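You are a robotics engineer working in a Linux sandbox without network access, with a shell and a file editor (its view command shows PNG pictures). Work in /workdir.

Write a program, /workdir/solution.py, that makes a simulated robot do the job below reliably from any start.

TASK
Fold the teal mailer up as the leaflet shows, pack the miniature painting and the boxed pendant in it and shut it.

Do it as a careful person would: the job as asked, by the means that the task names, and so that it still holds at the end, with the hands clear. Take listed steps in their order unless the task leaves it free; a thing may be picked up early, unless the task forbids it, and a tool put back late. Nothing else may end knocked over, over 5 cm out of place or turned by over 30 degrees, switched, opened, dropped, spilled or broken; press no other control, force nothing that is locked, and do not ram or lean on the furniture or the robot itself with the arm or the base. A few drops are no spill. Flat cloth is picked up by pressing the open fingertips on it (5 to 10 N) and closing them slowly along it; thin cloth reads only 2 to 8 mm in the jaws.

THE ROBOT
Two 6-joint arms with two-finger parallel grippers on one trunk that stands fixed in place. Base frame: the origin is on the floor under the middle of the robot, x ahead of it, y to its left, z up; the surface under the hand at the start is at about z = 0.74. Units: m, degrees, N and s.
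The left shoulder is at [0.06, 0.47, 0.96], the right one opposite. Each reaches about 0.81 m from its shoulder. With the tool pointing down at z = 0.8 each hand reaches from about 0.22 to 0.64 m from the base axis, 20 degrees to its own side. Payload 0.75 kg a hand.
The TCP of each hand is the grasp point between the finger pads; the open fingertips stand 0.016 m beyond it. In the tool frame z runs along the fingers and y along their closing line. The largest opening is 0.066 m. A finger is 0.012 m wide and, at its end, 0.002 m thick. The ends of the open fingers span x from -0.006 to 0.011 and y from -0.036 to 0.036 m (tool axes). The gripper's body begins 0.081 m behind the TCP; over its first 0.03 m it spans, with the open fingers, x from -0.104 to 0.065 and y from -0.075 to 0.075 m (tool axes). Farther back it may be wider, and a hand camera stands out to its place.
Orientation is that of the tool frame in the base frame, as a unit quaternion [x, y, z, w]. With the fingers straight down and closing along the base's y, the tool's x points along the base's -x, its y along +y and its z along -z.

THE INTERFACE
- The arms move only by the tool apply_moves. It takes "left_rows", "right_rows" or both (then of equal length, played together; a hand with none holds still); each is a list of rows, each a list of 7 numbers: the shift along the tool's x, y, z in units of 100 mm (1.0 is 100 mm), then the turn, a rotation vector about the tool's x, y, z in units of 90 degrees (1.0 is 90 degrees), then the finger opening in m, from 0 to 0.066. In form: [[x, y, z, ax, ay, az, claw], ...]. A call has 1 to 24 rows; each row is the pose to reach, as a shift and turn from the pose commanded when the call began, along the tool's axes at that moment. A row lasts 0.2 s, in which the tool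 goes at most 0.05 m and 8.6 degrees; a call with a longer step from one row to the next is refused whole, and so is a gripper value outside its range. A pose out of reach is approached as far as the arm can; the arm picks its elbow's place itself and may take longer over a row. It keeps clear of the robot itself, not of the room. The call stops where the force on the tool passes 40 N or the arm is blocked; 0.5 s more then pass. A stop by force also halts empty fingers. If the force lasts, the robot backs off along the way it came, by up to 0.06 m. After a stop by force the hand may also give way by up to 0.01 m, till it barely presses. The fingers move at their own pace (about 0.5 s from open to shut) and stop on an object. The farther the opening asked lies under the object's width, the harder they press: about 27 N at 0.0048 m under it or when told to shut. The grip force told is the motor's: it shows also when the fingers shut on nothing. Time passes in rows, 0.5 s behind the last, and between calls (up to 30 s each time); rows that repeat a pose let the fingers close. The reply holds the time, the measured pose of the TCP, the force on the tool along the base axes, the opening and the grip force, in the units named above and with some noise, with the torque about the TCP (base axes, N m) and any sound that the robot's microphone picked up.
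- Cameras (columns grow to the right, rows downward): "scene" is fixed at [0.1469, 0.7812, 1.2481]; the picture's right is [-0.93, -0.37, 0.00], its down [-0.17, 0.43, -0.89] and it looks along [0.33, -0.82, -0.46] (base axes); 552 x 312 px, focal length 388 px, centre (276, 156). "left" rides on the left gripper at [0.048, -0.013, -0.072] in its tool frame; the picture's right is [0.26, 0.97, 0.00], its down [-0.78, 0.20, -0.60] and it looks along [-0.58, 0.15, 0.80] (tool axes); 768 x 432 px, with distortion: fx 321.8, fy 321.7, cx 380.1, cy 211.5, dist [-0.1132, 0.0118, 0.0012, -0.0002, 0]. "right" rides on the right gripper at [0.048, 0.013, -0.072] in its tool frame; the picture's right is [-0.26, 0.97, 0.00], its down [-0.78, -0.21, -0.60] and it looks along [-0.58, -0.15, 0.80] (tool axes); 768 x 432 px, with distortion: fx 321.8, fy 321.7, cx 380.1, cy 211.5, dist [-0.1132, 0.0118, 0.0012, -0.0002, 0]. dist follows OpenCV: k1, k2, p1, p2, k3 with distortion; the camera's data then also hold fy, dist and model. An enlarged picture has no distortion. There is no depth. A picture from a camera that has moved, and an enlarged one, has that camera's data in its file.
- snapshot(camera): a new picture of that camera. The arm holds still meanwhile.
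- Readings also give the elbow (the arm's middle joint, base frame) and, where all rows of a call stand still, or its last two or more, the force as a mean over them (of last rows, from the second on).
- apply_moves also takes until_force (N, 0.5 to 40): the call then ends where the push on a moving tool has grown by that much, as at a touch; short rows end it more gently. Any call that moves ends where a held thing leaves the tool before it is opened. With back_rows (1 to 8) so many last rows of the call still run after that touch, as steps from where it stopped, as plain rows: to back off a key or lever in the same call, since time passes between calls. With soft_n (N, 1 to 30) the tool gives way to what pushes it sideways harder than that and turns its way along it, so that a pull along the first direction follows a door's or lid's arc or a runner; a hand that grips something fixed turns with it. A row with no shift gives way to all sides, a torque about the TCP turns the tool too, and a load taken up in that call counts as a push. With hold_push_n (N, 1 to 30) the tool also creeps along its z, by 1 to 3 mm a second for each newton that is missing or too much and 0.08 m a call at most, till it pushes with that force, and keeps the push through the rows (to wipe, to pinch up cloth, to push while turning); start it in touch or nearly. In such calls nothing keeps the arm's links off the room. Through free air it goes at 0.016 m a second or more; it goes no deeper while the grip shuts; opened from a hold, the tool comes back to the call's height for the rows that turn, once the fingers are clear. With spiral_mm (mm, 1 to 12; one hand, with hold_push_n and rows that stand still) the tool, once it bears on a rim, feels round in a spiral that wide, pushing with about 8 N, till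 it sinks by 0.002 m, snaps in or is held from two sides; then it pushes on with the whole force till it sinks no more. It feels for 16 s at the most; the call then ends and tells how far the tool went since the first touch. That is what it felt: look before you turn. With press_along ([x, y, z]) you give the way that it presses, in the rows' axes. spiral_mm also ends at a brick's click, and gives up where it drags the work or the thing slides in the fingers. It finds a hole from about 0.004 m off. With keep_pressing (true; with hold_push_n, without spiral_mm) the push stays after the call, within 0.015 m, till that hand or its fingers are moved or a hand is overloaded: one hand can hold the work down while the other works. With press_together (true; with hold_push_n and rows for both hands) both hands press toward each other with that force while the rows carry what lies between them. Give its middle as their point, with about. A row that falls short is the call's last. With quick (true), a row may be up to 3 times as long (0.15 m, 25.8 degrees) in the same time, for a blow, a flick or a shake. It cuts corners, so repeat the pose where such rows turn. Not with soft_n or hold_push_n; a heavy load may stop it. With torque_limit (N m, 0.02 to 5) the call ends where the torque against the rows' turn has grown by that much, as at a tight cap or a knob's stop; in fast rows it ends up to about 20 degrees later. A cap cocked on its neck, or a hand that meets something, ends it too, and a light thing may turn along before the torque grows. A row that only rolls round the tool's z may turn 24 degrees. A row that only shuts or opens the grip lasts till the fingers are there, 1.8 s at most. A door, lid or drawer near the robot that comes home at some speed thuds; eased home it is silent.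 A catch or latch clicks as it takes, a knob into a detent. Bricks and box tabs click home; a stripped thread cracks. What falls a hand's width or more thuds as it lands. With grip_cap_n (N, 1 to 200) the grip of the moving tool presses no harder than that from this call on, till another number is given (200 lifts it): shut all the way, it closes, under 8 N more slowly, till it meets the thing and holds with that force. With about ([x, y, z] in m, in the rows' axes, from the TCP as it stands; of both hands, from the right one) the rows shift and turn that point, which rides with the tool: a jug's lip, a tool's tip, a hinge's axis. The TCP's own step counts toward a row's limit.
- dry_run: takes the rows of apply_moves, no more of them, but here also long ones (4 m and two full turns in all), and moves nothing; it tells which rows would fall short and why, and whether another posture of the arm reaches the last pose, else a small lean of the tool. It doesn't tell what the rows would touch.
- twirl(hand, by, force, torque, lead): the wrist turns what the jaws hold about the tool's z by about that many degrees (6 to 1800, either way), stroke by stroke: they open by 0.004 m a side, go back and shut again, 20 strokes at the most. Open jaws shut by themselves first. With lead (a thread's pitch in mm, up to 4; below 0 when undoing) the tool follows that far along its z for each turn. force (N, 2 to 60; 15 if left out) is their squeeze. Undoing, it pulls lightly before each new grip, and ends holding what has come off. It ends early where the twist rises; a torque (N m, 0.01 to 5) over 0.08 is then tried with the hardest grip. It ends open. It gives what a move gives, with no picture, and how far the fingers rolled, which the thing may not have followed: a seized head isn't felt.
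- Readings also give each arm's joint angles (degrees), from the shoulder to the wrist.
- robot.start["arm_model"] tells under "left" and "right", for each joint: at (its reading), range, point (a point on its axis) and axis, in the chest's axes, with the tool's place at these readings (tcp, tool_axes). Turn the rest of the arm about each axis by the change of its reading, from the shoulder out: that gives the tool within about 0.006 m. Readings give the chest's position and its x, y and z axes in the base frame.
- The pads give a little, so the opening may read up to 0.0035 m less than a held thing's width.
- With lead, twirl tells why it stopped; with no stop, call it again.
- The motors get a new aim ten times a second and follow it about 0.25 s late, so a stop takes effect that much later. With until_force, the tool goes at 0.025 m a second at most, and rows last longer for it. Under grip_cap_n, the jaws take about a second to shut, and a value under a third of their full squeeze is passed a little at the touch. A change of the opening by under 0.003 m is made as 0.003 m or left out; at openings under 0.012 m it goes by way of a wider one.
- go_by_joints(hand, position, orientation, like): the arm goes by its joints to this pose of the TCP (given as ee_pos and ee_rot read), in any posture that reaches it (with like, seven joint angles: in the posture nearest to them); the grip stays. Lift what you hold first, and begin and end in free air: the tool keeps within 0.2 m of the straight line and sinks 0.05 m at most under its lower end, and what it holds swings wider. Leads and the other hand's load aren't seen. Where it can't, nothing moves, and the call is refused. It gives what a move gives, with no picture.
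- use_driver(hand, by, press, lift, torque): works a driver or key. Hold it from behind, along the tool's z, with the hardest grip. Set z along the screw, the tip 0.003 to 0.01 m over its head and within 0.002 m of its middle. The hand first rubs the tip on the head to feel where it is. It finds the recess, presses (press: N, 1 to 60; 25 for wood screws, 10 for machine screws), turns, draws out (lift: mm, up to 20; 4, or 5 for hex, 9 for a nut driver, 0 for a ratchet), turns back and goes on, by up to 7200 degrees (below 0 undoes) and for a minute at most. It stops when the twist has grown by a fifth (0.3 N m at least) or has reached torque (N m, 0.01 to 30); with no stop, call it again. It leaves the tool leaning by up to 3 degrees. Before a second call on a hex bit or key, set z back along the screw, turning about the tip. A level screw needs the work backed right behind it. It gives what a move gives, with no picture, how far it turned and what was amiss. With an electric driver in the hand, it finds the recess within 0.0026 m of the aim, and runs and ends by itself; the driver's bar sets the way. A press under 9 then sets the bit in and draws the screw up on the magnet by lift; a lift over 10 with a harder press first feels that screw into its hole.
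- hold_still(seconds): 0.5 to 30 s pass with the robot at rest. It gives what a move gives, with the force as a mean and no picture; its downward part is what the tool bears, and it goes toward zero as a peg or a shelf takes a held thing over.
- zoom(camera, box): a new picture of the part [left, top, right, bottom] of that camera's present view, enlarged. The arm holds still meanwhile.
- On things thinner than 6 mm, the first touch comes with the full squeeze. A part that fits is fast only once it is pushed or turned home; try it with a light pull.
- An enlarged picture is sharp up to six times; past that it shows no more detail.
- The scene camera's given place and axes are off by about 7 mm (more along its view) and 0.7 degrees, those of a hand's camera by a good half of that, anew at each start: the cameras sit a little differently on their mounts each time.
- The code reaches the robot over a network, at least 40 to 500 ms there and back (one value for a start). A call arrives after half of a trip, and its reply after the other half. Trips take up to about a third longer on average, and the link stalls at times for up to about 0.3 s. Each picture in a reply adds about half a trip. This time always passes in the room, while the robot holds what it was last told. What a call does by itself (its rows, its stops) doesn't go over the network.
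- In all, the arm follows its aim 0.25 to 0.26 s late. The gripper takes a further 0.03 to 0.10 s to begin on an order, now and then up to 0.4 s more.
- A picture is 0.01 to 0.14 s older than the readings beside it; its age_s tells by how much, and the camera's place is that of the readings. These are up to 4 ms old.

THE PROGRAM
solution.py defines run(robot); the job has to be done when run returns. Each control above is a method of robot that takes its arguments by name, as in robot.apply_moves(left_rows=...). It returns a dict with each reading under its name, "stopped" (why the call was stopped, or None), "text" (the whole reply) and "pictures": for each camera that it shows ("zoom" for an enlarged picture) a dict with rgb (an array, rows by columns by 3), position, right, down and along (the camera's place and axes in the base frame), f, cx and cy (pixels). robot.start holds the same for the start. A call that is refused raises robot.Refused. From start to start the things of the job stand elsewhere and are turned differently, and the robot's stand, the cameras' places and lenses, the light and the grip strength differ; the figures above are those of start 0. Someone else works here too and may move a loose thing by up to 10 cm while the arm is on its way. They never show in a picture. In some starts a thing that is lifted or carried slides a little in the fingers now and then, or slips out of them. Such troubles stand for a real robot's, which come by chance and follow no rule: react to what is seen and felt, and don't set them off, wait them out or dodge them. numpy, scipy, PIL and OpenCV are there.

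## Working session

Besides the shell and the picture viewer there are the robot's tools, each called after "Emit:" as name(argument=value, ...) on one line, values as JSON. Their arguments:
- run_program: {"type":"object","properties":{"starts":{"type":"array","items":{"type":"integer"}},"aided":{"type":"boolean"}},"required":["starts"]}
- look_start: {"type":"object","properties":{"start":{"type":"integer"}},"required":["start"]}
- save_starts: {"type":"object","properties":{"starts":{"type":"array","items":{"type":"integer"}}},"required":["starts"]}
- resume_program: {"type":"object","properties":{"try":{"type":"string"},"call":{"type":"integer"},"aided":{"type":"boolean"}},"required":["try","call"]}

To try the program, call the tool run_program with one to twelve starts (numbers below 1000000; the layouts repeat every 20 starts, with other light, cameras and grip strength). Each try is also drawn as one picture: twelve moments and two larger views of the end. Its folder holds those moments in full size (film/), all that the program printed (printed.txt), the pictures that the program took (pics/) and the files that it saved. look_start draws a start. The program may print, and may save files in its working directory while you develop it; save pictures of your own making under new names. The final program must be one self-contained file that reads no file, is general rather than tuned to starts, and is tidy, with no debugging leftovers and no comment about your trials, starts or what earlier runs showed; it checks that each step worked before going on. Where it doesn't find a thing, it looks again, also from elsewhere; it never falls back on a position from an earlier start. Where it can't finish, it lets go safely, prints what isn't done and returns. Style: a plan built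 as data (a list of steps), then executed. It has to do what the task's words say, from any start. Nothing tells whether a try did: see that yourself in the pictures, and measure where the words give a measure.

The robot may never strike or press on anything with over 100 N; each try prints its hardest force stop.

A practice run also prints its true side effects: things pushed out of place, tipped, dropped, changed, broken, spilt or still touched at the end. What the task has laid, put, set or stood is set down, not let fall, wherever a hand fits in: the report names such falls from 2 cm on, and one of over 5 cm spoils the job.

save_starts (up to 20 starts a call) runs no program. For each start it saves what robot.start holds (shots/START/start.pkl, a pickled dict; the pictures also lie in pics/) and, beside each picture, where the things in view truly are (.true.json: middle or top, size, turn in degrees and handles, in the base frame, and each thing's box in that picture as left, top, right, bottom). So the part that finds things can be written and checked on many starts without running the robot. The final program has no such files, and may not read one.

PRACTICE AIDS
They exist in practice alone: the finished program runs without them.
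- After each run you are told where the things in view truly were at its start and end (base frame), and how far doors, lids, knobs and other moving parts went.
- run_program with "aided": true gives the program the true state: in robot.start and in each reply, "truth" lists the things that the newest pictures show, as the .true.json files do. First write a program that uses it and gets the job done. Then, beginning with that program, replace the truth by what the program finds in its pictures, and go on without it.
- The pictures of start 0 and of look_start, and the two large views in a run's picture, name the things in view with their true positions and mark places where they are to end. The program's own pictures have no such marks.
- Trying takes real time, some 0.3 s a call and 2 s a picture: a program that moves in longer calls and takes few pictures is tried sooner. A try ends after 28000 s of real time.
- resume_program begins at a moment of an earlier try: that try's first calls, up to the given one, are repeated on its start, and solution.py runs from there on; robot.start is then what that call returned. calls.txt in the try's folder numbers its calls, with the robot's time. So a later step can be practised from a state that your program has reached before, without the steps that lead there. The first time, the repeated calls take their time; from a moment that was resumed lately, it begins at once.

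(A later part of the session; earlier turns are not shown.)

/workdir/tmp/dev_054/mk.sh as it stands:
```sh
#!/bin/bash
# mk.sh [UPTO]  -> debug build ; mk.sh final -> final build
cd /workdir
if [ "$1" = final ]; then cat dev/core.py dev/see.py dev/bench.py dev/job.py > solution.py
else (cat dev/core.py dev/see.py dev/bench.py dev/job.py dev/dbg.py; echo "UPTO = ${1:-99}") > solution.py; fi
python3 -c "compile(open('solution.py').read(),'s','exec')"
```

```bash
cd /workdir; cat dev/mk.sh; cat dev/dbg.py
```

```text
#!/bin/bash
# mk.sh [UPTO]  -> debug build ; mk.sh final -> final build ; mk.sh exp FILE -> debug build with an experiment
cd /workdir
if [ "$1" = final ]; then cat dev/core.py dev/see.py dev/bench.py dev/job.py > solution.py
elif [ "$1" = exp ]; then (cat dev/core.py dev/see.py dev/bench.py dev/job.py dev/dbg.py; echo "UPTO = 99"; cat $2) > solution.py
else (cat dev/core.py dev/see.py dev/bench.py dev/job.py dev/dbg.py; echo "UPTO = ${1:-99}") > solution.py; fi
python3 -c "compile(open('solution.py').read(),'s','exec')"


# ---------------- development only ----------------
import pickle, os, time
np.set_printoptions(suppress=True, precision=1, linewidth=200)
LOCAL = __name__ == 'sol'
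DQ6 = None
def short(n): return ''.join(w[0] for w in n.split())
class Spy:
    def __init__(s, robot): s.r, s.start, s.Refused, s.n, s.job = robot, robot.start, robot.Refused, 0, None
    def __getattr__(s, name):
        def call(**kw):
            r = getattr(s.r, name)(**kw); s.n += 1; s.job.after(name, r); return r
        return call
class Dev(Job):
    def __init__(s, robot):
        s.f = open('log.txt', 'w'); s.truth = {}; s.stamp = {}; s.t = robot.start['clock']; s.vlog = []; s.last = {}; s.at = {}
        spy = Spy(robot); spy.job = s; super().__init__(spy); s.after('start', robot.start)
    def log(s, *a): print(f'{s.robot.n:4d} {s.t:5.0f}', *a, file=s.f, flush=True)
    def after(s, name, r):
        s.t = r.get('clock', s.t)
        for t in r.get('truth', []):
            n = t['name'].replace('teal mailer ', ''); s.truth[n] = t; s.stamp[n] = s.robot.n
        extra = [x for x in r.get('text', '').split('\n') if x and not x.startswith(('left_', 'right_', 'chest', 'clock', 'stops so far', 'taken')) and 'joints allow' not in x and 'times; it has' not in x]
        if extra and name != 'start': s.log('NOTE', extra)
    def true(s, only=None):
        T = s.truth
        if 'teal mailer' not in T: return ''
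        m = T['teal mailer']
        return f"[{m['centre'][0]*1000:.0f} {m['centre'][1]*1000:.0f} {m['yaw']:.0f}{' TILT %s' % m['tilt'] if m.get('tilt') else ''}] " + ' '.join(f"{short(n)}={t['now']:.0f}" for n, t in sorted(T.items()) if 'now' in t and abs(t['now']) > 1.5 and (only is None or abs(t['now'] - only.get(n, 0)) > 1.5))
    def play(s, paths, **k):
        try: super().play(paths, **k)
        finally:
            o = ''
            for h in paths:
                if h is not s.holder: B = h.box; o += f" {h.name[0]} {B.local(h.aim()).round()} e{(B.local(h.tip()) - B.local(h.aim())).round(1)} g{h.opening*1000:.0f}" + (f" f{(B.axes.T @ h.push).round()}" if h.push.any() else '')
            m = s.truth.get('teal mailer')
            for h in paths:
                a = [s.truth.get(n, {}).get('now', 0) for n in side_hinges(h)]; p = h.box.local(h.tip())
                if h is not s.holder and a[0] > 60 and 55 < p[2] < 85 and 60 < p[0] < 100 and abs(p[1] + 4) < 9 and h.finger:
                    k = np.array([88.3 + 58.9 * cos(a[0]) + 7 * cos(a[0] + a[1]), 1.5 + 58.9 * sin(a[0]) + 7 * sin(a[0] + a[1])]); d = p[::2] - k
                    o += f" r{d @ [cos(sum(a)), sin(sum(a))]:.1f} n{d @ [sin(sum(a)), -cos(sum(a))]:.1f}"
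            for n in s.items:
                if m and n in s.truth:
                    p = (yawed(-m['yaw']) @ np.subtract(s.truth[n]['centre'], m['centre']) * 1000).round()
                    if abs(p[0]) < 90 and abs(p[1]) < 60 and abs(p - s.at.get(n, 0)).max() > 1.5: o += f' {n[0]}{p}'; s.at[n] = p
            s.log('  mv', o.replace('.', '', 0), s.true(s.last)); s.last = {n: t['now'] for n, t in s.truth.items() if 'now' in t}
    def keep(s, kind, thing, views, before, extra):
        s.vlog.append(dict(kind=kind, n=s.robot.n, thing=thing.name, before=before, after=thing.state.copy(), truth=dict(s.truth), views=[dict(n=v.n, side=v.side, q=v.q) for v in views if hasattr(v, 'n')], **extra))
    def hand_view(s, hand):
        v = super().hand_view(hand); v.n = s.robot.n; return v
    def scene_view(s, thing, margin):
        v = super().scene_view(thing, margin); v.n = s.robot.n; return v
    def calibrate(s, views):
        ok = super().calibrate(views); s.log('CAL', ok, [f'{a}/{b}' for a, b in (s.mailer.evidence([v]) for v in views)], [np.degrees(h.trim[:6]) for h in s.hands.values()]); return ok
    def straighten_front_wall(s, side): s.log('SUB front'); super().straighten_front_wall(side)
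    def straighten_back_wall(s, side): s.log('SUB back'); super().straighten_back_wall(side)
    def straighten_lid(s, side): s.log('SUB lid'); super().straighten_lid(side)
    def choose_places(s):
        super().choose_places(); s.log('PLACES', s.lead, s.edge, {k: v * [1000, 1000, 57.3] for k, v in s.places.items()})
        cv2.imwrite('room.png', np.uint8(np.clip(s.room * 2500, 0, 255))[::-1, ::-1])
    def read_mailer(s, views):
        M = s.mailer; before, doubts, loose = M.state.copy(), dict(s.doubts), set(s.loose); ok = super().read_mailer(views)
        s.keep('mailer', M, views, before, dict(doubts=doubts, loose=loose, ok=ok)); o = ''
        if 'teal mailer' in s.truth:
            m = s.truth['teal mailer']; o = f"off {(M.state[:3] - [*m['centre'][:2], np.radians(m['yaw'])]) * [1000, 1000, 57.3]}"
            for n in M.names[1:]:
                if n in s.truth and s.stamp[n] > s.robot.n - len(views) and abs(M[n] - s.truth[n]['now']) > 2.5:
                    o += f" {short(n)} {M[n]:.0f}/{s.truth[n]['now']:.0f}"
                    if abs(M[n] - s.truth[n]['now']) > 9 and 'wall top' not in n and 'inner' not in n: o += '!!'; FIX and M.bend([n], s.truth[n]['now'])
        s.log('LOOK', ok, [f'{a}/{b}' for a, b in (M.evidence([v]) for v in views)], M.state[:3] * [1000, 1000, 57.3], ' '.join(f'{short(n)}={M[n]:.0f}' for h in doubts for n in h), o); return ok
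    def read_item(s, item, views, reach, spots=()):
        before = item.state.copy(); ok = super().read_item(item, views, reach, spots); t = s.truth.get(item.name)
        s.keep('item', item, views, before, dict(reach=reach, ok=ok))
        s.log('ITEM', item.name, ok, [f'{a}/{b}' for a, b in (item.evidence([v], radius=4) for v in views)], item.state * [1000, 1000, 57.3], t and (np.array(t['centre']) * 1000, t['yaw'], t.get('tilt'))); return ok
    def save(s, k):
        name = lambda h: h and h.side
        S = dict(k=k, n=s.robot.n, hands={a: {x: y for x, y in h.__dict__.items() if x not in ('box', 'load')} for a, h in s.hands.items()}, holder=name(s.holder), watching=[h.side for h in s.watching],
                 state={t.name: (t.state, t.floor) for t in (s.mailer, *s.items.values())}, slots={i.name: v for i, v in s.slots.items()}, picture=s.overview.picture,
                 plain={x: getattr(s, x) for x in ('scene_trim', 'loose', 'doubts', 'edge', 'room', 'surveyed', 'lead', 'holding', 'places', 'clicks_before', 'clicks', 'dragged', 'truth', 'stamp') if hasattr(s, x)})
        pickle.dump(S, open(f'state{k}.pkl', 'wb')); pickle.dump(s.vlog, open('views.pkl', 'wb'))
    def load(s, f):
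        S = pickle.load(open(f, 'rb')); s.__dict__.update(S['plain']); s.robot.n = S['n']
        for a, h in s.hands.items(): h.__dict__.update(S['hands'][a])
        s.holder, s.watching = s.hands.get(S['holder']), {s.hands[a] for a in S['watching']}; s.slots = {s.items[n]: v for n, v in S['slots'].items()}
        for t in (s.mailer, *s.items.values()): t.state[:], t.floor = S['state'][t.name]
        s.overview = View(S['picture'], s.scene_trim); return S['k']
class Mock(Dev):
    def hand_view(s, hand): return None
    def scene_view(s, thing, margin): return None
    def read_mailer(s, views):
        m = s.truth['teal mailer']; s.mailer.state[:3] = *m['centre'][:2], np.radians(m['yaw']); s.doubts = {}
        for n in s.mailer.names[1:]: s.mailer.bend([n], s.truth[n]['now'])
        return True
    def read_item(s, item, views, reach, spots=()):
        t = s.truth[item.name]; item.state[:] = *t['centre'][:2], np.radians(t['yaw']); item.floor = TABLE + .003 * (abs(s.hands[1].box.local(item.centre)[:2]) < [85, 52]).all(); return True
    def survey(s):
        s.read_mailer(0); [s.read_item(i, 0, 0) for i in s.items.values()]; s.edge = .2; x, y = np.mgrid[:175, :310] * CELL + CORNER[:, None, None]
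        s.room = np.float32(np.maximum(0, eval(os.environ.get('ROOM', '.68-x')))); s.withdraw(*s.hands.values()); s.choose_places(); s.surveyed = True
        print(s.lead, {k: v * [1000, 1000, 57.3] for k, v in s.places.items()})
    def seat_side(s, hand, R):
        super().seat_side(hand, R); s.clicks += 1
    def save(s, k): pass
def run(robot):
    global FIX
    FIX = False
    if LOCAL: robot.start['pictures'] = {'scene': dict(rgb=np.zeros((312, 552, 3)), f=388, position=[0, 0, 1], right=X, down=Y, along=Z, cx=0, cy=0)}
    elif robot.start['clock'] > 1: robot.start.setdefault('pictures', {})['scene'] = pickle.load(open('/workdir/state.pkl', 'rb'))['picture']
    job, plan, first = (Mock if LOCAL else Dev)(robot), make_plan(), 0; t0 = time.time(); notes = []
    if robot.start['clock'] > 1 and not LOCAL: first = job.load('/workdir/state.pkl')
    if 'experiment' in globals(): return experiment(job)
    def note(*a): job.log('TROUBLE', *a); notes.append(' '.join(map(str, a))[:110])
    globals()['print'], out = (lambda *a, **k: __builtins_print(*a, **k) if k or LOCAL and a[0] in (1, -1) else note(*a)), __builtins_print
    try:
        for k, step in enumerate(plan[:int(os.environ.get('TO', UPTO))]):
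            if k < first or 0 < k < int(os.environ.get('FROM', 0)): continue
            count = [0]
            def act(job, *a, step=step): count[0] += 1; job.log('ACT', step.text); getattr(job, step.action[0].__name__)(*a)
            first_ = [f._replace(action=(getattr(type(job), f.action[0].__name__), *f.action[1:])) for f in step.first]
            ok = job.carry_out(step._replace(action=(act, *step.action[1:]), first=first_))
            job.log('STEP', k + 1, step.text, ok, f'x{count[0]}', job.true()); job.save(k + 1)
            if count[0] > 1 + (k == 3) or not ok: notes.append(f'{step.text} x{count[0]} {ok}')
            if LOCAL: out(k + 1, step.text, ok, f'x{count[0]}', job.true()[:150]); robot.report(''); os.environ.get('DRAW') and robot.draw(k + 1)
            if not ok and step.needed: job.recover(); break
    except Exception:
        import traceback; notes.append(traceback.format_exc()[-500:]); job.save(99)
    out(f'step {k + 1}, {job.t:.0f} s, real {time.time() - t0:.0f} s;', ' | '.join(notes[:8]))
import builtins
__builtins_print = builtins.print
```

```bash
cd /workdir; ls runs/071_start1003/pics | grep png | tail -75 | tr '\n' ' '; sed -n 330,388p runs/071_start1003/calls.txt | awk '{printf "%s %s %s; ", $1,$2,substr($4,1,5)}'
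```

```text
383_left.png 415_zoom.png 416_left.png 417_right.png 421_zoom.png 422_left.png 426_zoom.png 427_left.png 435_zoom.png 436_left.png 445_zoom.png 446_left.png 469_zoom.png 470_left.png 471_right.png 479_zoom.png 480_left.png 481_right.png 485_zoom.png 486_left.png 490_zoom.png 491_left.png 498_zoom.png 499_left.png 509_zoom.png 510_left.png 512_zoom.png 513_left.png 515_zoom.png 516_left.png 533_zoom.png 534_left.png 535_right.png 537_zoom.png 538_left.png 539_right.png 541_zoom.png 542_left.png 543_right.png 544_zoom.png 545_left.png 546_right.png 548_zoom.png 549_left.png 550_right.png 552_zoom.png 553_left.png 554_right.png 555_zoom.png 556_left.png 557_right.png 560_zoom.png 561_left.png 562_right.png 564_zoom.png 565_left.png 566_right.png 567_zoom.png 568_left.png 569_right.png 571_zoom.png 572_left.png 573_right.png 575_zoom.png 576_left.png 577_right.png 578_zoom.png 579_left.png 580_right.png 582_zoom.png 583_left.png 584_right.png 586_zoom.png 587_left.png 588_right.png 330 627.9 apply; 331 631.4 apply; 332 632.6 apply; 333 633.6 apply; 334 635.8 apply; 335 637.7 apply; 336 643.1 apply; 337 646.5 apply; 338 646.6 zoom; 339 646.7 snaps; 340 650.1 apply; 341 651.3 apply; 342 652.1 apply; 343 653.5 apply; 344 654.5 apply; 345 655.7 apply; 346 657.1 apply; 347 658.5 apply; 348 659.7 apply; 349 661.1 apply; 350 662.2 apply; 351 663.0 apply; 352 663.8 apply; 353 665.2 apply; 354 666.2 apply; 355 667.6 apply; 356 669.1 apply; 357 670.1 apply; 358 671.3 apply; 359 674.9 apply; 360 680.2 apply; 361 681.6 apply; 362 682.8 apply; 363 684.0 apply; 364 684.8 apply; 365 686.2 apply; 366 688.2 apply; 367 693.6 apply; 368 696.2 apply; 369 696.2 zoom; 370 696.3 snaps; 371 696.4 snaps; 372 704.0 apply; 373 705.3 apply; 374 706.9 apply; 375 707.0 zoom; 376 707.1 snaps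; 377 708.4 apply; 378 709.4 apply; 379 711.2 apply; 380 711.2 zoom; 381 711.4 snaps; 382 715.3 apply; 383 717.3 apply; 384 718.5 apply; 385 720.0 apply; 386 722.4 apply; 387 724.8 apply; 388 724.9 zoom; 
```

```bash
cd /workdir; cat > tmp/mont.py <<'E'
import sys, cv2, numpy as np
d, out, names = sys.argv[1], sys.argv[2], sys.argv[3:]
ims=[]
for n in names:
    im=cv2.imread(f'{d}/{n}.png'); h,w=im.shape[:2]; s=min(420/w,300/h); im=cv2.resize(im,(int(w*s),int(h*s)),interpolation=cv2.INTER_AREA)
    c=np.zeros((300,420,3),np.uint8); c[:im.shape[0],:im.shape[1]]=im; cv2.putText(c,n,(4,14),0,.5,(0,255,255),1); ims.append(c)
while len(ims)%4: ims.append(np.zeros_like(ims[0]))
cv2.imwrite(out,np.vstack([np.hstack(ims[i:i+4]) for i in range(0,len(ims),4)]))
E
python3 tmp/mont.py runs/071_start1003/pics tmp/m1.png 415_zoom 416_left 426_zoom 435_zoom 445_zoom 446_left 469_zoom 470_left 479_zoom 480_left 498_zoom 509_zoom 515_zoom 516_left 533_zoom 534_left
```

```text
(no output)
```

View /workdir/tmp/m1.png

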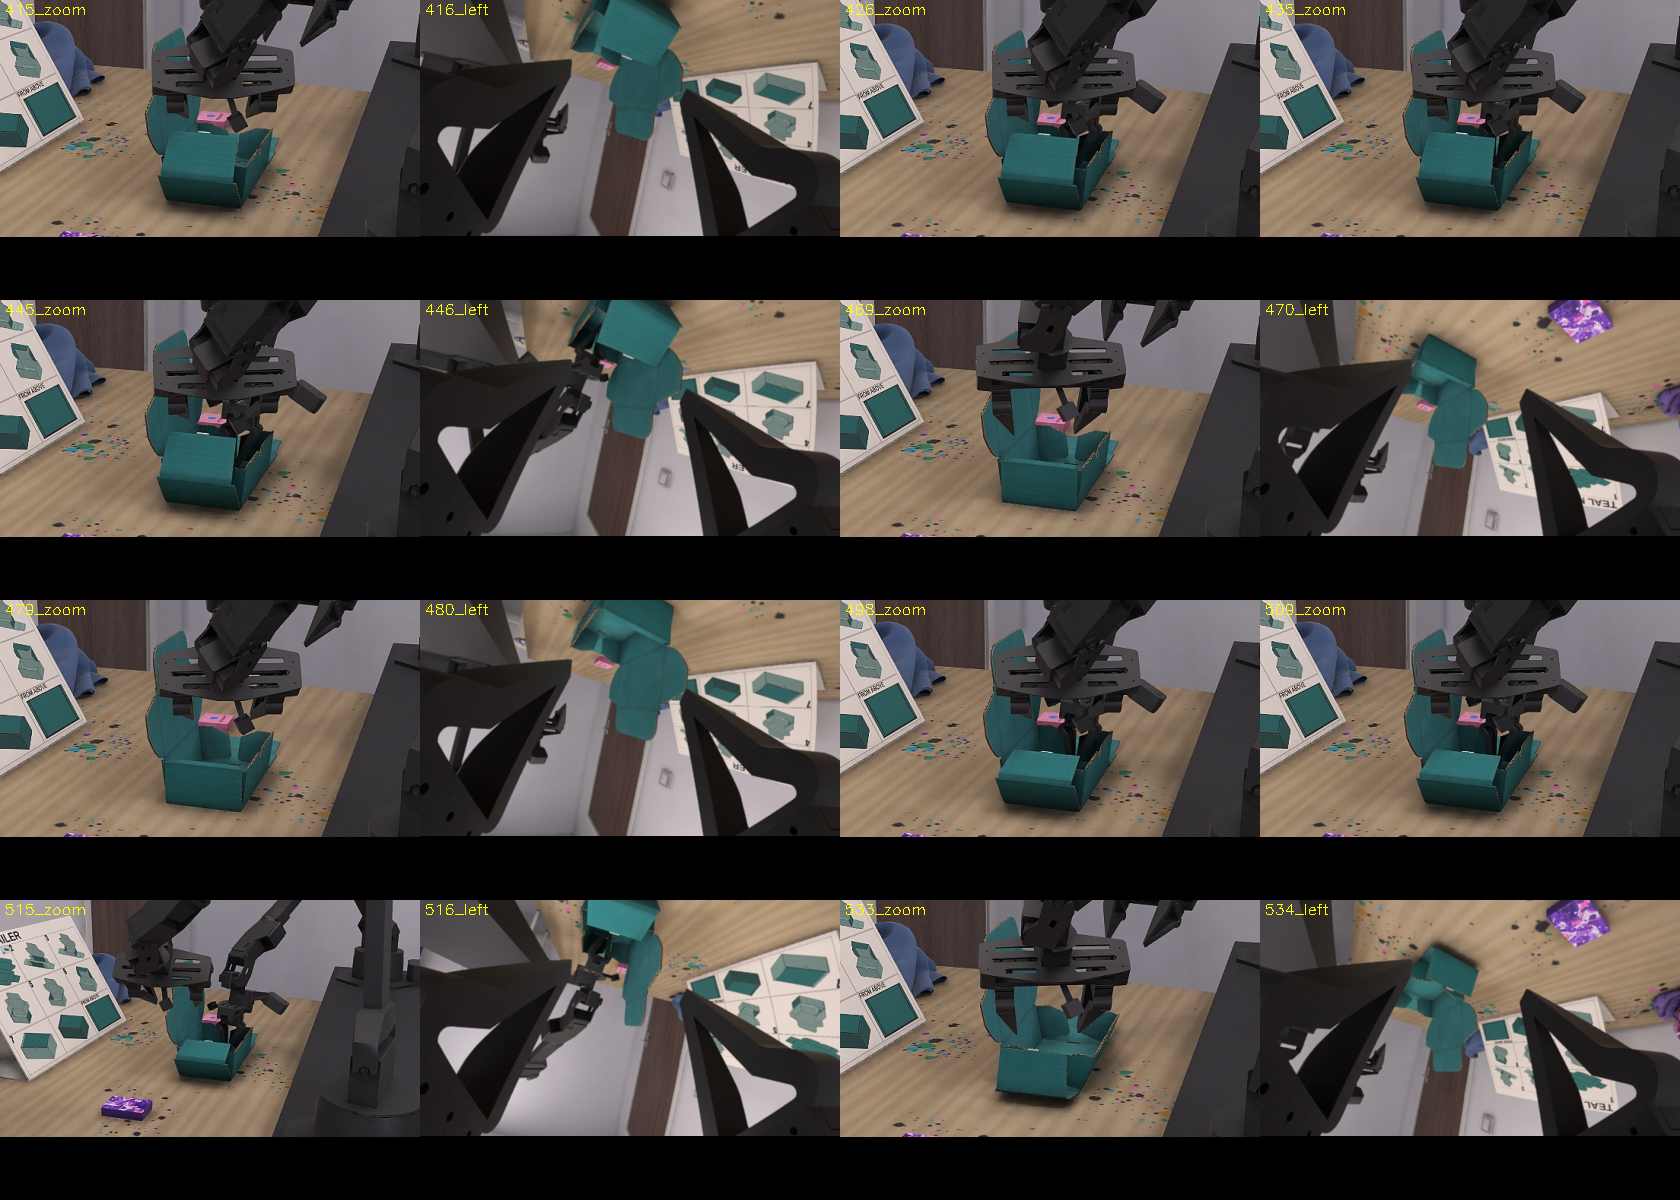

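```bash
cd /workdir
dev/mk.sh
```

```text
(no output)
```

Emit:
run_program(starts=[1003,83,80,81,82,84], aided=true)

```text
start 1003: the program ran to its end; ended at 1219 s after 698 calls; force stops 1, the hardest at 40 N; side effects: none; picture: runs/072_start1003/film.png
truly, at the start (base frame, m): teal mailer middle [0.352, 0.011, 0.741], turned -60.0 degrees; miniature painting middle [0.356, 0.311, 0.748], turned -101.0 degrees; teal mailer inside top [0.356, 0.013, 0.743], turned -60.0 degrees; boxed pendant middle [0.378, -0.273, 0.749], turned -114.0 degrees; teal mailer right wall top middle [0.427, -0.12, 0.741], turned to -0.0 degrees (shut 90.0, open 0.0); teal mailer right inner wall middle [0.443, -0.148, 0.741], turned to -0.0 degrees (shut 90.0, open 0.0); teal mailer right outer wall middle [0.411, -0.091, 0.741], turned to -0.0 degrees (shut 90.0, open 0.0); teal mailer right front ear middle [0.336, -0.121, 0.741], turned to -0.0 degrees (shut 90.0, open 0.0); teal mailer right back ear middle [0.475, -0.043, 0.741], turned to 0.0 degrees (shut 90.0, open 0.0); teal mailer front wall middle [0.282, -0.028, 0.741], turned to 0.0 degrees (shut 90.0, open 0.0); teal mailer left back ear middle [0.369, 0.144, 0.741], turned to 0.0 degrees (shut 90.0, open 0.0); teal mailer back wall middle [0.423, 0.051, 0.741], turned to -0.0 degrees (shut 90.0, open 0.0); teal mailer left lid wing middle [0.444, 0.176, 0.741], turned to 0.0 degrees (shut 90.0, open 0.0); teal mailer left inner wall middle [0.262, 0.17, 0.741], turned to -0.0 degrees (shut 90.0, open 0.0); teal mailer right lid wing middle [0.541, 0.005, 0.741], turned to 0.0 degrees (shut 90.0, open 0.0); teal mailer left wall top middle [0.278, 0.143, 0.741], turned to -0.0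 degrees (shut 90.0, open 0.0)
truly, at the end (base frame, m): teal mailer middle [0.347, 0.003, 0.741], turned -91.0 degrees; teal mailer right wall top middle [0.346, -0.082, 0.8], turned to 93.0 degrees (shut 90.0, open 0.0); teal mailer left wall top middle [0.349, 0.088, 0.801], turned to 89.6 degrees (shut 90.0, open 0.0); teal mailer right outer wall middle [0.346, -0.086, 0.771], turned to 89.5 degrees (shut 90.0, open 0.0); teal mailer left outer wall middle [0.349, 0.091, 0.771], turned to 89.5 degrees (shut 90.0, open 0.0); teal mailer right inner wall middle [0.346, -0.079, 0.771], turned to 86.3 degrees (shut 90.0, open 0.0); teal mailer right lid wing middle [0.347, -0.073, 0.777], turned to 94.2 degrees (shut 90.0, open 0.0); teal mailer left inner wall middle [0.349, 0.084, 0.772], turned to 89.7 degrees (shut 90.0, open 0.0); teal mailer left lid wing middle [0.35, 0.078, 0.777], turned to 94.8 degrees (shut 90.0, open 0.0); teal mailer lid middle [0.348, 0.003, 0.798], turned to 91.5 degrees (shut 90.0, open 0.0); teal mailer front wall middle [0.296, 0.004, 0.771], turned to 89.3 degrees (shut 90.0, open 0.0); teal mailer tuck flap middle [0.299, 0.004, 0.77], turned to 88.1 degrees (shut 90.0, open 0.0); teal mailer back wall middle [0.398, 0.002, 0.771], turned to 91.2 degrees (shut 90.0, open 0.0)
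truly, parts that move: teal mailer right wall top turns from 90 (shut) to 0 (open) degrees: -0 at the start, -0 to 99 on the way, 93 at the end; teal mailer right inner wall turns from 90 (shut) to 0 (open) degrees: -0 at the start, -0.1 to 108.8 on the way, 86.3 at the end; teal mailer right outer wall turns from 90 (shut) to 0 (open) degrees: -0 at the start, -0.1 to 90.5 on the way, 89.5 at the end; teal mailer right front ear turns from 90 (shut) to 0 (open) degrees: -0 at the start, -17.5 to 157.3 on the way, 89.4 at the end; teal mailer right back ear turns from 90 (shut) to 0 (open) degrees: 0 at the start, -9.4 to 155.1 on the way, 89.5 at the end; teal mailer front wall turns from 90 (shut) to 0 (open) degrees: 0 at the start, 0 to 142.7 on the way, 89.3 at the end; teal mailer left back ear turns from 90 (shut) to 0 (open) degrees: 0 at the start, -4 to 158 on the way, 89.5 at the end; teal mailer back wall turns from 90 (shut) to 0 (open) degrees: -0 at the start, -0 to 91.3 on the way, 91.2 at the end
step 29, 1219 s, real 1235 s; crease the left side: stopped in row 2 (right hand): the force on the tool passed its limit at 40 N (the readi | crease the left side x2 True

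start 83: the program ran to its end; ended at 1415 s after 678 calls; force stops 0; side effects: none; picture: runs/072_start83/film.png
truly, at the start (base frame, m): teal mailer middle [0.352, 0.011, 0.741], turned -60.0 degrees; miniature painting middle [0.356, 0.311, 0.748], turned -101.0 degrees; teal mailer inside top [0.356, 0.013, 0.743], turned -60.0 degrees; boxed pendant middle [0.378, -0.273, 0.749], turned -114.0 degrees; teal mailer right front ear middle [0.336, -0.121, 0.741], turned to -0.0 degrees (shut 90.0, open 0.0); teal mailer right outer wall middle [0.411, -0.091, 0.741], turned to -0.0 degrees (shut 90.0, open 0.0); teal mailer left back ear middle [0.369, 0.144, 0.741], turned to 0.0 degrees (shut 90.0, open 0.0); teal mailer right wall top middle [0.427, -0.12, 0.741], turned to -0.0 degrees (shut 90.0, open 0.0); teal mailer front wall middle [0.282, -0.028, 0.741], turned to 0.0 degrees (shut 90.0, open 0.0); teal mailer left lid wing middle [0.444, 0.176, 0.741], turned to 0.0 degrees (shut 90.0, open 0.0); teal mailer right inner wall middle [0.443, -0.148, 0.741], turned to -0.0 degrees (shut 90.0, open 0.0); teal mailer left wall top middle [0.278, 0.143, 0.741], turned to -0.0 degrees (shut 90.0, open 0.0); teal mailer left inner wall middle [0.262, 0.17, 0.741], turned to -0.0 degrees (shut 90.0, open 0.0); teal mailer left outer wall middle [0.294, 0.114, 0.741], turned to -0.0 degrees (shut 90.0, open 0.0); teal mailer right back ear middle [0.475, -0.043, 0.741], turned to 0.0 degrees (shut 90.0, open 0.0); teal mailer back wall middle [0.423, 0.051, 0.741], turned to -0.0 degrees (shut 90.0, open 0.0)
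truly, at the end (base frame, m): teal mailer middle [0.354, 0.003, 0.741], turned -93.0 degrees; teal mailer right wall top middle [0.35, -0.082, 0.801], turned to 89.9 degrees (shut 90.0, open 0.0); teal mailer left wall top middle [0.357, 0.088, 0.801], turned to 89.9 degrees (shut 90.0, open 0.0); teal mailer right outer wall middle [0.35, -0.086, 0.771], turned to 89.5 degrees (shut 90.0, open 0.0); teal mailer left outer wall middle [0.357, 0.091, 0.771], turned to 89.5 degrees (shut 90.0, open 0.0); teal mailer right inner wall middle [0.35, -0.079, 0.772], turned to 89.4 degrees (shut 90.0, open 0.0); teal mailer right lid wing middle [0.351, -0.072, 0.777], turned to 94.9 degrees (shut 90.0, open 0.0); teal mailer left inner wall middle [0.357, 0.084, 0.772], turned to 89.4 degrees (shut 90.0, open 0.0); teal mailer left lid wing middle [0.358, 0.077, 0.777], turned to 95.8 degrees (shut 90.0, open 0.0); teal mailer lid middle [0.354, 0.003, 0.798], turned to 91.5 degrees (shut 90.0, open 0.0); teal mailer front wall middle [0.302, 0.005, 0.771], turned to 89.3 degrees (shut 90.0, open 0.0); teal mailer tuck flap middle [0.305, 0.005, 0.77], turned to 88.1 degrees (shut 90.0, open 0.0); teal mailer back wall middle [0.404, 0.001, 0.771], turned to 91.2 degrees (shut 90.0, open 0.0)
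truly, parts that move: teal mailer right front ear turns from 90 (shut) to 0 (open) degrees: -0 at the start, -17.9 to 155.8 on the way, 89.4 at the end; teal mailer right outer wall turns from 90 (shut) to 0 (open) degrees: -0 at the start, -0.1 to 90.5 on the way, 89.5 at the end; teal mailer left back ear turns from 90 (shut) to 0 (open) degrees: 0 at the start, -1.6 to 159.5 on the way, 89.5 at the end; teal mailer right wall top turns from 90 (shut) to 0 (open) degrees: -0 at the start, -0 to 98.9 on the way, 89.9 at the end; teal mailer front wall turns from 90 (shut) to 0 (open) degrees: 0 at the start, 0 to 142.8 on the way, 89.3 at the end; teal mailer left lid wing turns from 90 (shut) to 0 (open) degrees: 0 at the start, 0 to 172 on the way, 95.8 at the end; teal mailer right inner wall turns from 90 (shut) to 0 (open) degrees: -0 at the start, -0.1 to 108.9 on the way, 89.4 at the end; teal mailer left wall top turns from 90 (shut) to 0 (open) degrees: -0 at the start, -0.1 to 93.7 on the way, 89.9 at the end
step 29, 1413 s, real 1420 s;

start 80: the program ran to its end; ended at 1756 s after 836 calls; force stops 0; side effects: none; picture: runs/072_start80/film.png
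truly, at the start (base frame, m): teal mailer middle [0.357, -0.114, 0.741], turned -26.0 degrees; miniature painting middle [0.338, 0.28, 0.748], turned -59.0 degrees; teal mailer inside top [0.359, -0.11, 0.743], turned -26.0 degrees; boxed pendant middle [0.349, -0.319, 0.749], turned -107.0 degrees; teal mailer left lid wing middle [0.34, 0.074, 0.741], turned to 0.0 degrees (shut 90.0, open 0.0); teal mailer left back ear middle [0.296, 0.005, 0.741], turned to 0.0 degrees (shut 90.0, open 0.0); teal mailer right front ear middle [0.418, -0.233, 0.741], turned to -0.0 degrees (shut 90.0, open 0.0); teal mailer lid middle [0.428, 0.03, 0.741], turned to -0.0 degrees (shut 90.0, open 0.0); teal mailer back wall middle [0.393, -0.041, 0.741], turned to -0.0 degrees (shut 90.0, open 0.0); teal mailer front wall middle [0.321, -0.186, 0.741], turned to 0.0 degrees (shut 90.0, open 0.0); teal mailer tuck flap middle [0.462, 0.098, 0.741], turned to -0.0 degrees (shut 90.0, open 0.0); teal mailer right outer wall middle [0.463, -0.166, 0.741], turned to -0.0 degrees (shut 90.0, open 0.0); teal mailer left outer wall middle [0.251, -0.061, 0.741], turned to -0.0 degrees (shut 90.0, open 0.0); teal mailer right wall top middle [0.492, -0.181, 0.741], turned to -0.0 degrees (shut 90.0, open 0.0); teal mailer left wall top middle [0.222, -0.047, 0.741], turned to -0.0 degrees (shut 90.0, open 0.0); teal mailer right inner wall middle [0.521, -0.195, 0.741], turned to -0.0 degrees (shut 90.0, open 0.0)
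truly, at the end (base frame, m): teal mailer middle [0.356, 0.005, 0.741], turned -92.0 degrees; miniature painting middle [0.361, 0.041, 0.751], turned -92.0 degrees; teal mailer inside top [0.36, 0.005, 0.743], turned -92.0 degrees; teal mailer left lid wing middle [0.391, 0.079, 0.851], turned to 95.6 degrees (shut 90.0, open 0.0); teal mailer right lid wing middle [0.387, -0.071, 0.851], turned to 95.2 degrees (shut 90.0, open 0.0); teal mailer left wall top middle [0.359, 0.09, 0.801], turned to 90.1 degrees (shut 90.0, open 0.0); teal mailer right wall top middle [0.354, -0.08, 0.8], turned to 90.7 degrees (shut 90.0, open 0.0); teal mailer left outer wall middle [0.359, 0.094, 0.771], turned to 89.5 degrees (shut 90.0, open 0.0); teal mailer left inner wall middle [0.359, 0.086, 0.772], turned to 89.2 degrees (shut 90.0, open 0.0); teal mailer right outer wall middle [0.354, -0.083, 0.771], turned to 89.5 degrees (shut 90.0, open 0.0); teal mailer right inner wall middle [0.354, -0.076, 0.772], turned to 88.6 degrees (shut 90.0, open 0.0); teal mailer left back ear middle [0.388, 0.089, 0.77], turned to 89.4 degrees (shut 90.0, open 0.0); teal mailer right back ear middle [0.383, -0.081, 0.77], turned to 89.4 degrees (shut 90.0, open 0.0); teal mailer tuck flap middle [0.413, 0.004, 0.926], turned to 0.2 degrees (shut 90.0, open 0.0); teal mailer lid middle [0.41, 0.004, 0.85], turned to -1.3 degrees (shut 90.0, open 0.0); teal mailer front wall middle [0.305, 0.006, 0.771], turned to 89.6 degrees (shut 90.0, open 0.0)
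truly, parts that move: teal mailer left lid wing turns from 90 (shut) to 0 (open) degrees: 0 at the start, 0 to 172 on the way, 95.6 at the end; teal mailer left back ear turns from 90 (shut) to 0 (open) degrees: 0 at the start, -4.3 to 164.4 on the way, 89.4 at the end; teal mailer right front ear turns from 90 (shut) to 0 (open) degrees: -0 at the start, -17.8 to 158.8 on the way, 89.4 at the end; teal mailer lid turns from 90 (shut) to 0 (open) degrees: -0 at the start, -1.8 to 14.4 on the way, -1.3 at the end; teal mailer back wall turns from 90 (shut) to 0 (open) degrees: -0 at the start, -0.1 to 91.3 on the way, 89.4 at the end; teal mailer front wall turns from 90 (shut) to 0 (open) degrees: 0 at the start, 0 to 142.8 on the way, 89.6 at the end; teal mailer tuck flap turns from 90 (shut) to 0 (open) degrees: -0 at the start, -0 to 0.4 on the way, 0.2 at the end; teal mailer right outer wall turns from 90 (shut) to 0 (open) degrees: -0 at the start, -0.1 to 90.5 on the way, 89.5 at the end
step 27, 1756 s, real 1828 s; find the things: the pictures of the mailer do not agree | find the things x2 True | lay the mailer straight x3 True | draw the mailer to the middle: the mailer cannot be made out | draw the mailer to the middle: the mailer cannot be made out | draw the mailer to the middle: the mailer cannot be made out | draw the mailer to the middle x3 False | pack the miniature painting: the miniature painting has been moved

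start 81: the program ran to its end; ended at 1471 s after 671 calls; force stops 0; side effects: none; picture: runs/072_start81/film.png
truly, at the start (base frame, m): teal mailer middle [0.361, 0.066, 0.741], turned -61.0 degrees; miniature painting middle [0.398, 0.318, 0.748], turned -85.0 degrees; teal mailer inside top [0.364, 0.068, 0.743], turned -61.0 degrees; boxed pendant middle [0.401, -0.309, 0.749], turned -57.0 degrees; teal mailer right front ear middle [0.343, -0.066, 0.741], turned to -0.0 degrees (shut 90.0, open 0.0); teal mailer right outer wall middle [0.418, -0.037, 0.741], turned to -0.0 degrees (shut 90.0, open 0.0); teal mailer right wall top middle [0.433, -0.066, 0.741], turned to -0.0 degrees (shut 90.0, open 0.0); teal mailer right inner wall middle [0.449, -0.094, 0.741], turned to -0.0 degrees (shut 90.0, open 0.0); teal mailer front wall middle [0.29, 0.027, 0.741], turned to 0.0 degrees (shut 90.0, open 0.0); teal mailer left back ear middle [0.379, 0.199, 0.741], turned to 0.0 degrees (shut 90.0, open 0.0); teal mailer right back ear middle [0.482, 0.011, 0.741], turned to 0.0 degrees (shut 90.0, open 0.0); teal mailer left lid wing middle [0.454, 0.23, 0.741], turned to 0.0 degrees (shut 90.0, open 0.0); teal mailer left wall top middle [0.288, 0.199, 0.741], turned to -0.0 degrees (shut 90.0, open 0.0); teal mailer left inner wall middle [0.273, 0.227, 0.741], turned to -0.0 degrees (shut 90.0, open 0.0); teal mailer left outer wall middle [0.304, 0.17, 0.741], turned to -0.0 degrees (shut 90.0, open 0.0); teal mailer back wall middle [0.432, 0.105, 0.741], turned to -0.0 degrees (shut 90.0, open 0.0)
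truly, at the end (base frame, m): teal mailer middle [0.354, -0.001, 0.741], turned -91.0 degrees; teal mailer right wall top middle [0.352, -0.086, 0.8], turned to 91.1 degrees (shut 90.0, open 0.0); teal mailer left wall top middle [0.356, 0.084, 0.8], turned to 90.9 degrees (shut 90.0, open 0.0); teal mailer right outer wall middle [0.352, -0.09, 0.771], turned to 89.5 degrees (shut 90.0, open 0.0); teal mailer right inner wall middle [0.352, -0.082, 0.772], turned to 88.2 degrees (shut 90.0, open 0.0); teal mailer left outer wall middle [0.356, 0.087, 0.771], turned to 89.5 degrees (shut 90.0, open 0.0); teal mailer right lid wing middle [0.354, -0.076, 0.777], turned to 95.6 degrees (shut 90.0, open 0.0); teal mailer left inner wall middle [0.356, 0.08, 0.772], turned to 88.4 degrees (shut 90.0, open 0.0); teal mailer left lid wing middle [0.357, 0.074, 0.777], turned to 95.9 degrees (shut 90.0, open 0.0); teal mailer lid middle [0.354, -0.001, 0.798], turned to 91.4 degrees (shut 90.0, open 0.0); teal mailer front wall middle [0.302, 0.0, 0.771], turned to 89.2 degrees (shut 90.0, open 0.0); teal mailer tuck flap middle [0.305, 0.0, 0.77], turned to 88.2 degrees (shut 90.0, open 0.0); teal mailer back wall middle [0.405, -0.002, 0.771], turned to 91.3 degrees (shut 90.0, open 0.0)
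truly, parts that move: teal mailer right front ear turns from 90 (shut) to 0 (open) degrees: -0 at the start, -20.6 to 159.4 on the way, 89.4 at the end; teal mailer right outer wall turns from 90 (shut) to 0 (open) degrees: -0 at the start, -0.1 to 90.6 on the way, 89.5 at the end; teal mailer right wall top turns from 90 (shut) to 0 (open) degrees: -0 at the start, -0.2 to 98.4 on the way, 91.1 at the end; teal mailer right inner wall turns from 90 (shut) to 0 (open) degrees: -0 at the start, -0.1 to 109.4 on the way, 88.2 at the end; teal mailer front wall turns from 90 (shut) to 0 (open) degrees: 0 at the start, 0 to 143.8 on the way, 89.2 at the end; teal mailer left back ear turns from 90 (shut) to 0 (open) degrees: 0 at the start, -9.2 to 163.1 on the way, 89.5 at the end; teal mailer right back ear turns from 90 (shut) to 0 (open) degrees: 0 at the start, -9.2 to 158.1 on the way, 89.5 at the end; teal mailer left lid wing turns from 90 (shut) to 0 (open) degrees: 0 at the start, 0 to 172 on the way, 95.9 at the end
step 29, 1469 s, real 1565 s; crease the back wall x2 True

start 82: the program ran to its end; ended at 1404 s after 726 calls; force stops 0; side effects: none; picture: runs/072_start82/film.png
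truly, at the start (base frame, m): teal mailer middle [0.333, 0.111, 0.741], turned -152.0 degrees; miniature painting middle [0.349, 0.415, 0.748], turned -75.0 degrees; teal mailer inside top [0.335, 0.108, 0.743], turned -152.0 degrees; boxed pendant middle [0.291, -0.186, 0.749], turned -80.0 degrees; teal mailer right lid wing middle [0.322, -0.077, 0.741], turned to 0.0 degrees (shut 90.0, open 0.0); teal mailer lid middle [0.409, -0.03, 0.741], turned to -0.0 degrees (shut 90.0, open 0.0); teal mailer right back ear middle [0.276, -0.009, 0.741], turned to 0.0 degrees (shut 90.0, open 0.0); teal mailer back wall middle [0.372, 0.04, 0.741], turned to -0.0 degrees (shut 90.0, open 0.0); teal mailer tuck flap middle [0.444, -0.097, 0.741], turned to -0.0 degrees (shut 90.0, open 0.0); teal mailer left front ear middle [0.391, 0.232, 0.741], turned to -0.0 degrees (shut 90.0, open 0.0); teal mailer right outer wall middle [0.229, 0.056, 0.741], turned to -0.0 degrees (shut 90.0, open 0.0); teal mailer left lid wing middle [0.496, 0.016, 0.741], turned to 0.0 degrees (shut 90.0, open 0.0); teal mailer right wall top middle [0.2, 0.041, 0.741], turned to -0.0 degrees (shut 90.0, open 0.0); teal mailer left back ear middle [0.466, 0.091, 0.741], turned to 0.0 degrees (shut 90.0, open 0.0); teal mailer right inner wall middle [0.172, 0.026, 0.741], turned to -0.0 degrees (shut 90.0, open 0.0); teal mailer front wall middle [0.296, 0.183, 0.741], turned to 0.0 degrees (shut 90.0, open 0.0)
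truly, at the end (base frame, m): teal mailer middle [0.351, 0.002, 0.741], turned -89.0 degrees; teal mailer left wall top middle [0.349, 0.087, 0.801], turned to 90.5 degrees (shut 90.0, open 0.0); teal mailer right wall top middle [0.352, -0.083, 0.8], turned to 91.1 degrees (shut 90.0, open 0.0); teal mailer left outer wall middle [0.349, 0.091, 0.771], turned to 89.5 degrees (shut 90.0, open 0.0); teal mailer right outer wall middle [0.352, -0.086, 0.771], turned to 89.5 degrees (shut 90.0, open 0.0); teal mailer left inner wall middle [0.349, 0.084, 0.772], turned to 88.8 degrees (shut 90.0, open 0.0); teal mailer left lid wing middle [0.351, 0.077, 0.777], turned to 95.0 degrees (shut 90.0, open 0.0); teal mailer right inner wall middle [0.352, -0.079, 0.772], turned to 88.2 degrees (shut 90.0, open 0.0); teal mailer right lid wing middle [0.353, -0.073, 0.777], turned to 94.5 degrees (shut 90.0, open 0.0); teal mailer lid middle [0.351, 0.002, 0.798], turned to 91.5 degrees (shut 90.0, open 0.0); teal mailer front wall middle [0.299, 0.001, 0.771], turned to 89.3 degrees (shut 90.0, open 0.0); teal mailer tuck flap middle [0.302, 0.001, 0.77], turned to 88.1 degrees (shut 90.0, open 0.0); teal mailer back wall middle [0.402, 0.003, 0.771], turned to 91.2 degrees (shut 90.0, open 0.0); mailer leaflet middle [0.707, 0.058, 0.873], turned -107.0 degrees
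truly, parts that move: teal mailer right lid wing turns from 90 (shut) to 0 (open) degrees: 0 at the start, 0 to 172 on the way, 94.5 at the end; teal mailer lid turns from 90 (shut) to 0 (open) degrees: -0 at the start, -1.8 to 91.5 on the way, 91.5 at the end; teal mailer right back ear turns from 90 (shut) to 0 (open) degrees: 0 at the start, -9.7 to 155.4 on the way, 89.5 at the end; teal mailer back wall turns from 90 (shut) to 0 (open) degrees: -0 at the start, -0.1 to 91.3 on the way, 91.2 at the end; teal mailer tuck flap turns from 90 (shut) to 0 (open) degrees: -0 at the start, -0.9 to 120.7 on the way, 88.1 at the end; teal mailer left front ear turns from 90 (shut) to 0 (open) degrees: -0 at the start, -20.6 to 158.9 on the way, 89.4 at the end; teal mailer right outer wall turns from 90 (shut) to 0 (open) degrees: -0 at the start, -0.1 to 90.5 on the way, 89.5 at the end; teal mailer left lid wing turns from 90 (shut) to 0 (open) degrees: 0 at the start, -0.3 to 172 on the way, 95 at the end
step 29, 1403 s, real 1563 s; lay the mailer straight x4 True

start 84: the program ran to its end; ended at 1301 s after 701 calls; force stops 0; side effects: none; picture: runs/072_start84/film.png
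truly, at the start (base frame, m): teal mailer middle [0.333, 0.064, 0.741], turned -120.0 degrees; miniature painting middle [0.298, 0.366, 0.748], turned -100.0 degrees; teal mailer inside top [0.337, 0.062, 0.743], turned -120.0 degrees; boxed pendant middle [0.301, -0.199, 0.749], turned -90.0 degrees; teal mailer left inner wall middle [0.426, 0.222, 0.741], turned to -0.0 degrees (shut 90.0, open 0.0); teal mailer left wall top middle [0.409, 0.194, 0.741], turned to -0.0 degrees (shut 90.0, open 0.0); teal mailer right outer wall middle [0.273, -0.038, 0.741], turned to -0.0 degrees (shut 90.0, open 0.0); teal mailer right wall top middle [0.257, -0.066, 0.741], turned to -0.0 degrees (shut 90.0, open 0.0); teal mailer right inner wall middle [0.241, -0.093, 0.741], turned to -0.0 degrees (shut 90.0, open 0.0); teal mailer right back ear middle [0.347, -0.069, 0.741], turned to 0.0 degrees (shut 90.0, open 0.0); teal mailer right front ear middle [0.21, 0.012, 0.741], turned to -0.0 degrees (shut 90.0, open 0.0); teal mailer left outer wall middle [0.393, 0.166, 0.741], turned to -0.0 degrees (shut 90.0, open 0.0); teal mailer left front ear middle [0.319, 0.197, 0.741], turned to -0.0 degrees (shut 90.0, open 0.0); teal mailer back wall middle [0.403, 0.023, 0.741], turned to -0.0 degrees (shut 90.0, open 0.0); teal mailer front wall middle [0.264, 0.105, 0.741], turned to 0.0 degrees (shut 90.0, open 0.0); teal mailer right lid wing middle [0.422, -0.102, 0.741], turned to 0.0 degrees (shut 90.0, open 0.0)
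truly, at the end (base frame, m): teal mailer middle [0.351, 0.005, 0.741], turned -90.0 degrees; teal mailer left wall top middle [0.352, 0.09, 0.801], turned to 89.3 degrees (shut 90.0, open 0.0); teal mailer right wall top middle [0.351, -0.08, 0.8], turned to 91.2 degrees (shut 90.0, open 0.0); teal mailer left outer wall middle [0.352, 0.093, 0.771], turned to 89.5 degrees (shut 90.0, open 0.0); teal mailer right outer wall middle [0.351, -0.084, 0.771], turned to 89.5 degrees (shut 90.0, open 0.0); teal mailer left inner wall middle [0.352, 0.086, 0.772], turned to 90.0 degrees (shut 90.0, open 0.0); teal mailer left lid wing middle [0.353, 0.08, 0.777], turned to 94.6 degrees (shut 90.0, open 0.0); teal mailer right inner wall middle [0.351, -0.076, 0.772], turned to 88.1 degrees (shut 90.0, open 0.0); teal mailer right lid wing middle [0.352, -0.07, 0.777], turned to 95.2 degrees (shut 90.0, open 0.0); teal mailer lid middle [0.352, 0.005, 0.798], turned to 91.5 degrees (shut 90.0, open 0.0); teal mailer front wall middle [0.299, 0.005, 0.771], turned to 89.3 degrees (shut 90.0, open 0.0); teal mailer tuck flap middle [0.302, 0.005, 0.77], turned to 88.1 degrees (shut 90.0, open 0.0); teal mailer back wall middle [0.402, 0.005, 0.771], turned to 91.2 degrees (shut 90.0, open 0.0); mailer leaflet middle [0.722, 0.104, 0.873], turned -79.0 degrees; folded pair of blue shorts middle [0.597, -0.263, 0.593], turned -91.0 degrees
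truly, parts that move: teal mailer left inner wall turns from 90 (shut) to 0 (open) degrees: -0 at the start, -0.1 to 112.5 on the way, 90 at the end; teal mailer left wall top turns from 90 (shut) to 0 (open) degrees: -0 at the start, -0 to 90.8 on the way, 89.3 at the end; teal mailer right outer wall turns from 90 (shut) to 0 (open) degrees: -0 at the start, -0.1 to 90.5 on the way, 89.5 at the end; teal mailer right wall top turns from 90 (shut) to 0 (open) degrees: -0 at the start, -0 to 98.3 on the way, 91.2 at the end; teal mailer right inner wall turns from 90 (shut) to 0 (open) degrees: -0 at the start, -0.1 to 109 on the way, 88.1 at the end; teal mailer right back ear turns from 90 (shut) to 0 (open) degrees: 0 at the start, -9.2 to 158 on the way, 89.5 at the end; teal mailer right front ear turns from 90 (shut) to 0 (open) degrees: -0 at the start, -19.5 to 156.1 on the way, 89.4 at the end; teal mailer left outer wall turns from 90 (shut) to 0 (open) degrees: -0 at the start, -0.1 to 92 on the way, 89.5 at the end
step 29, 1300 s, real 1365 s;
```

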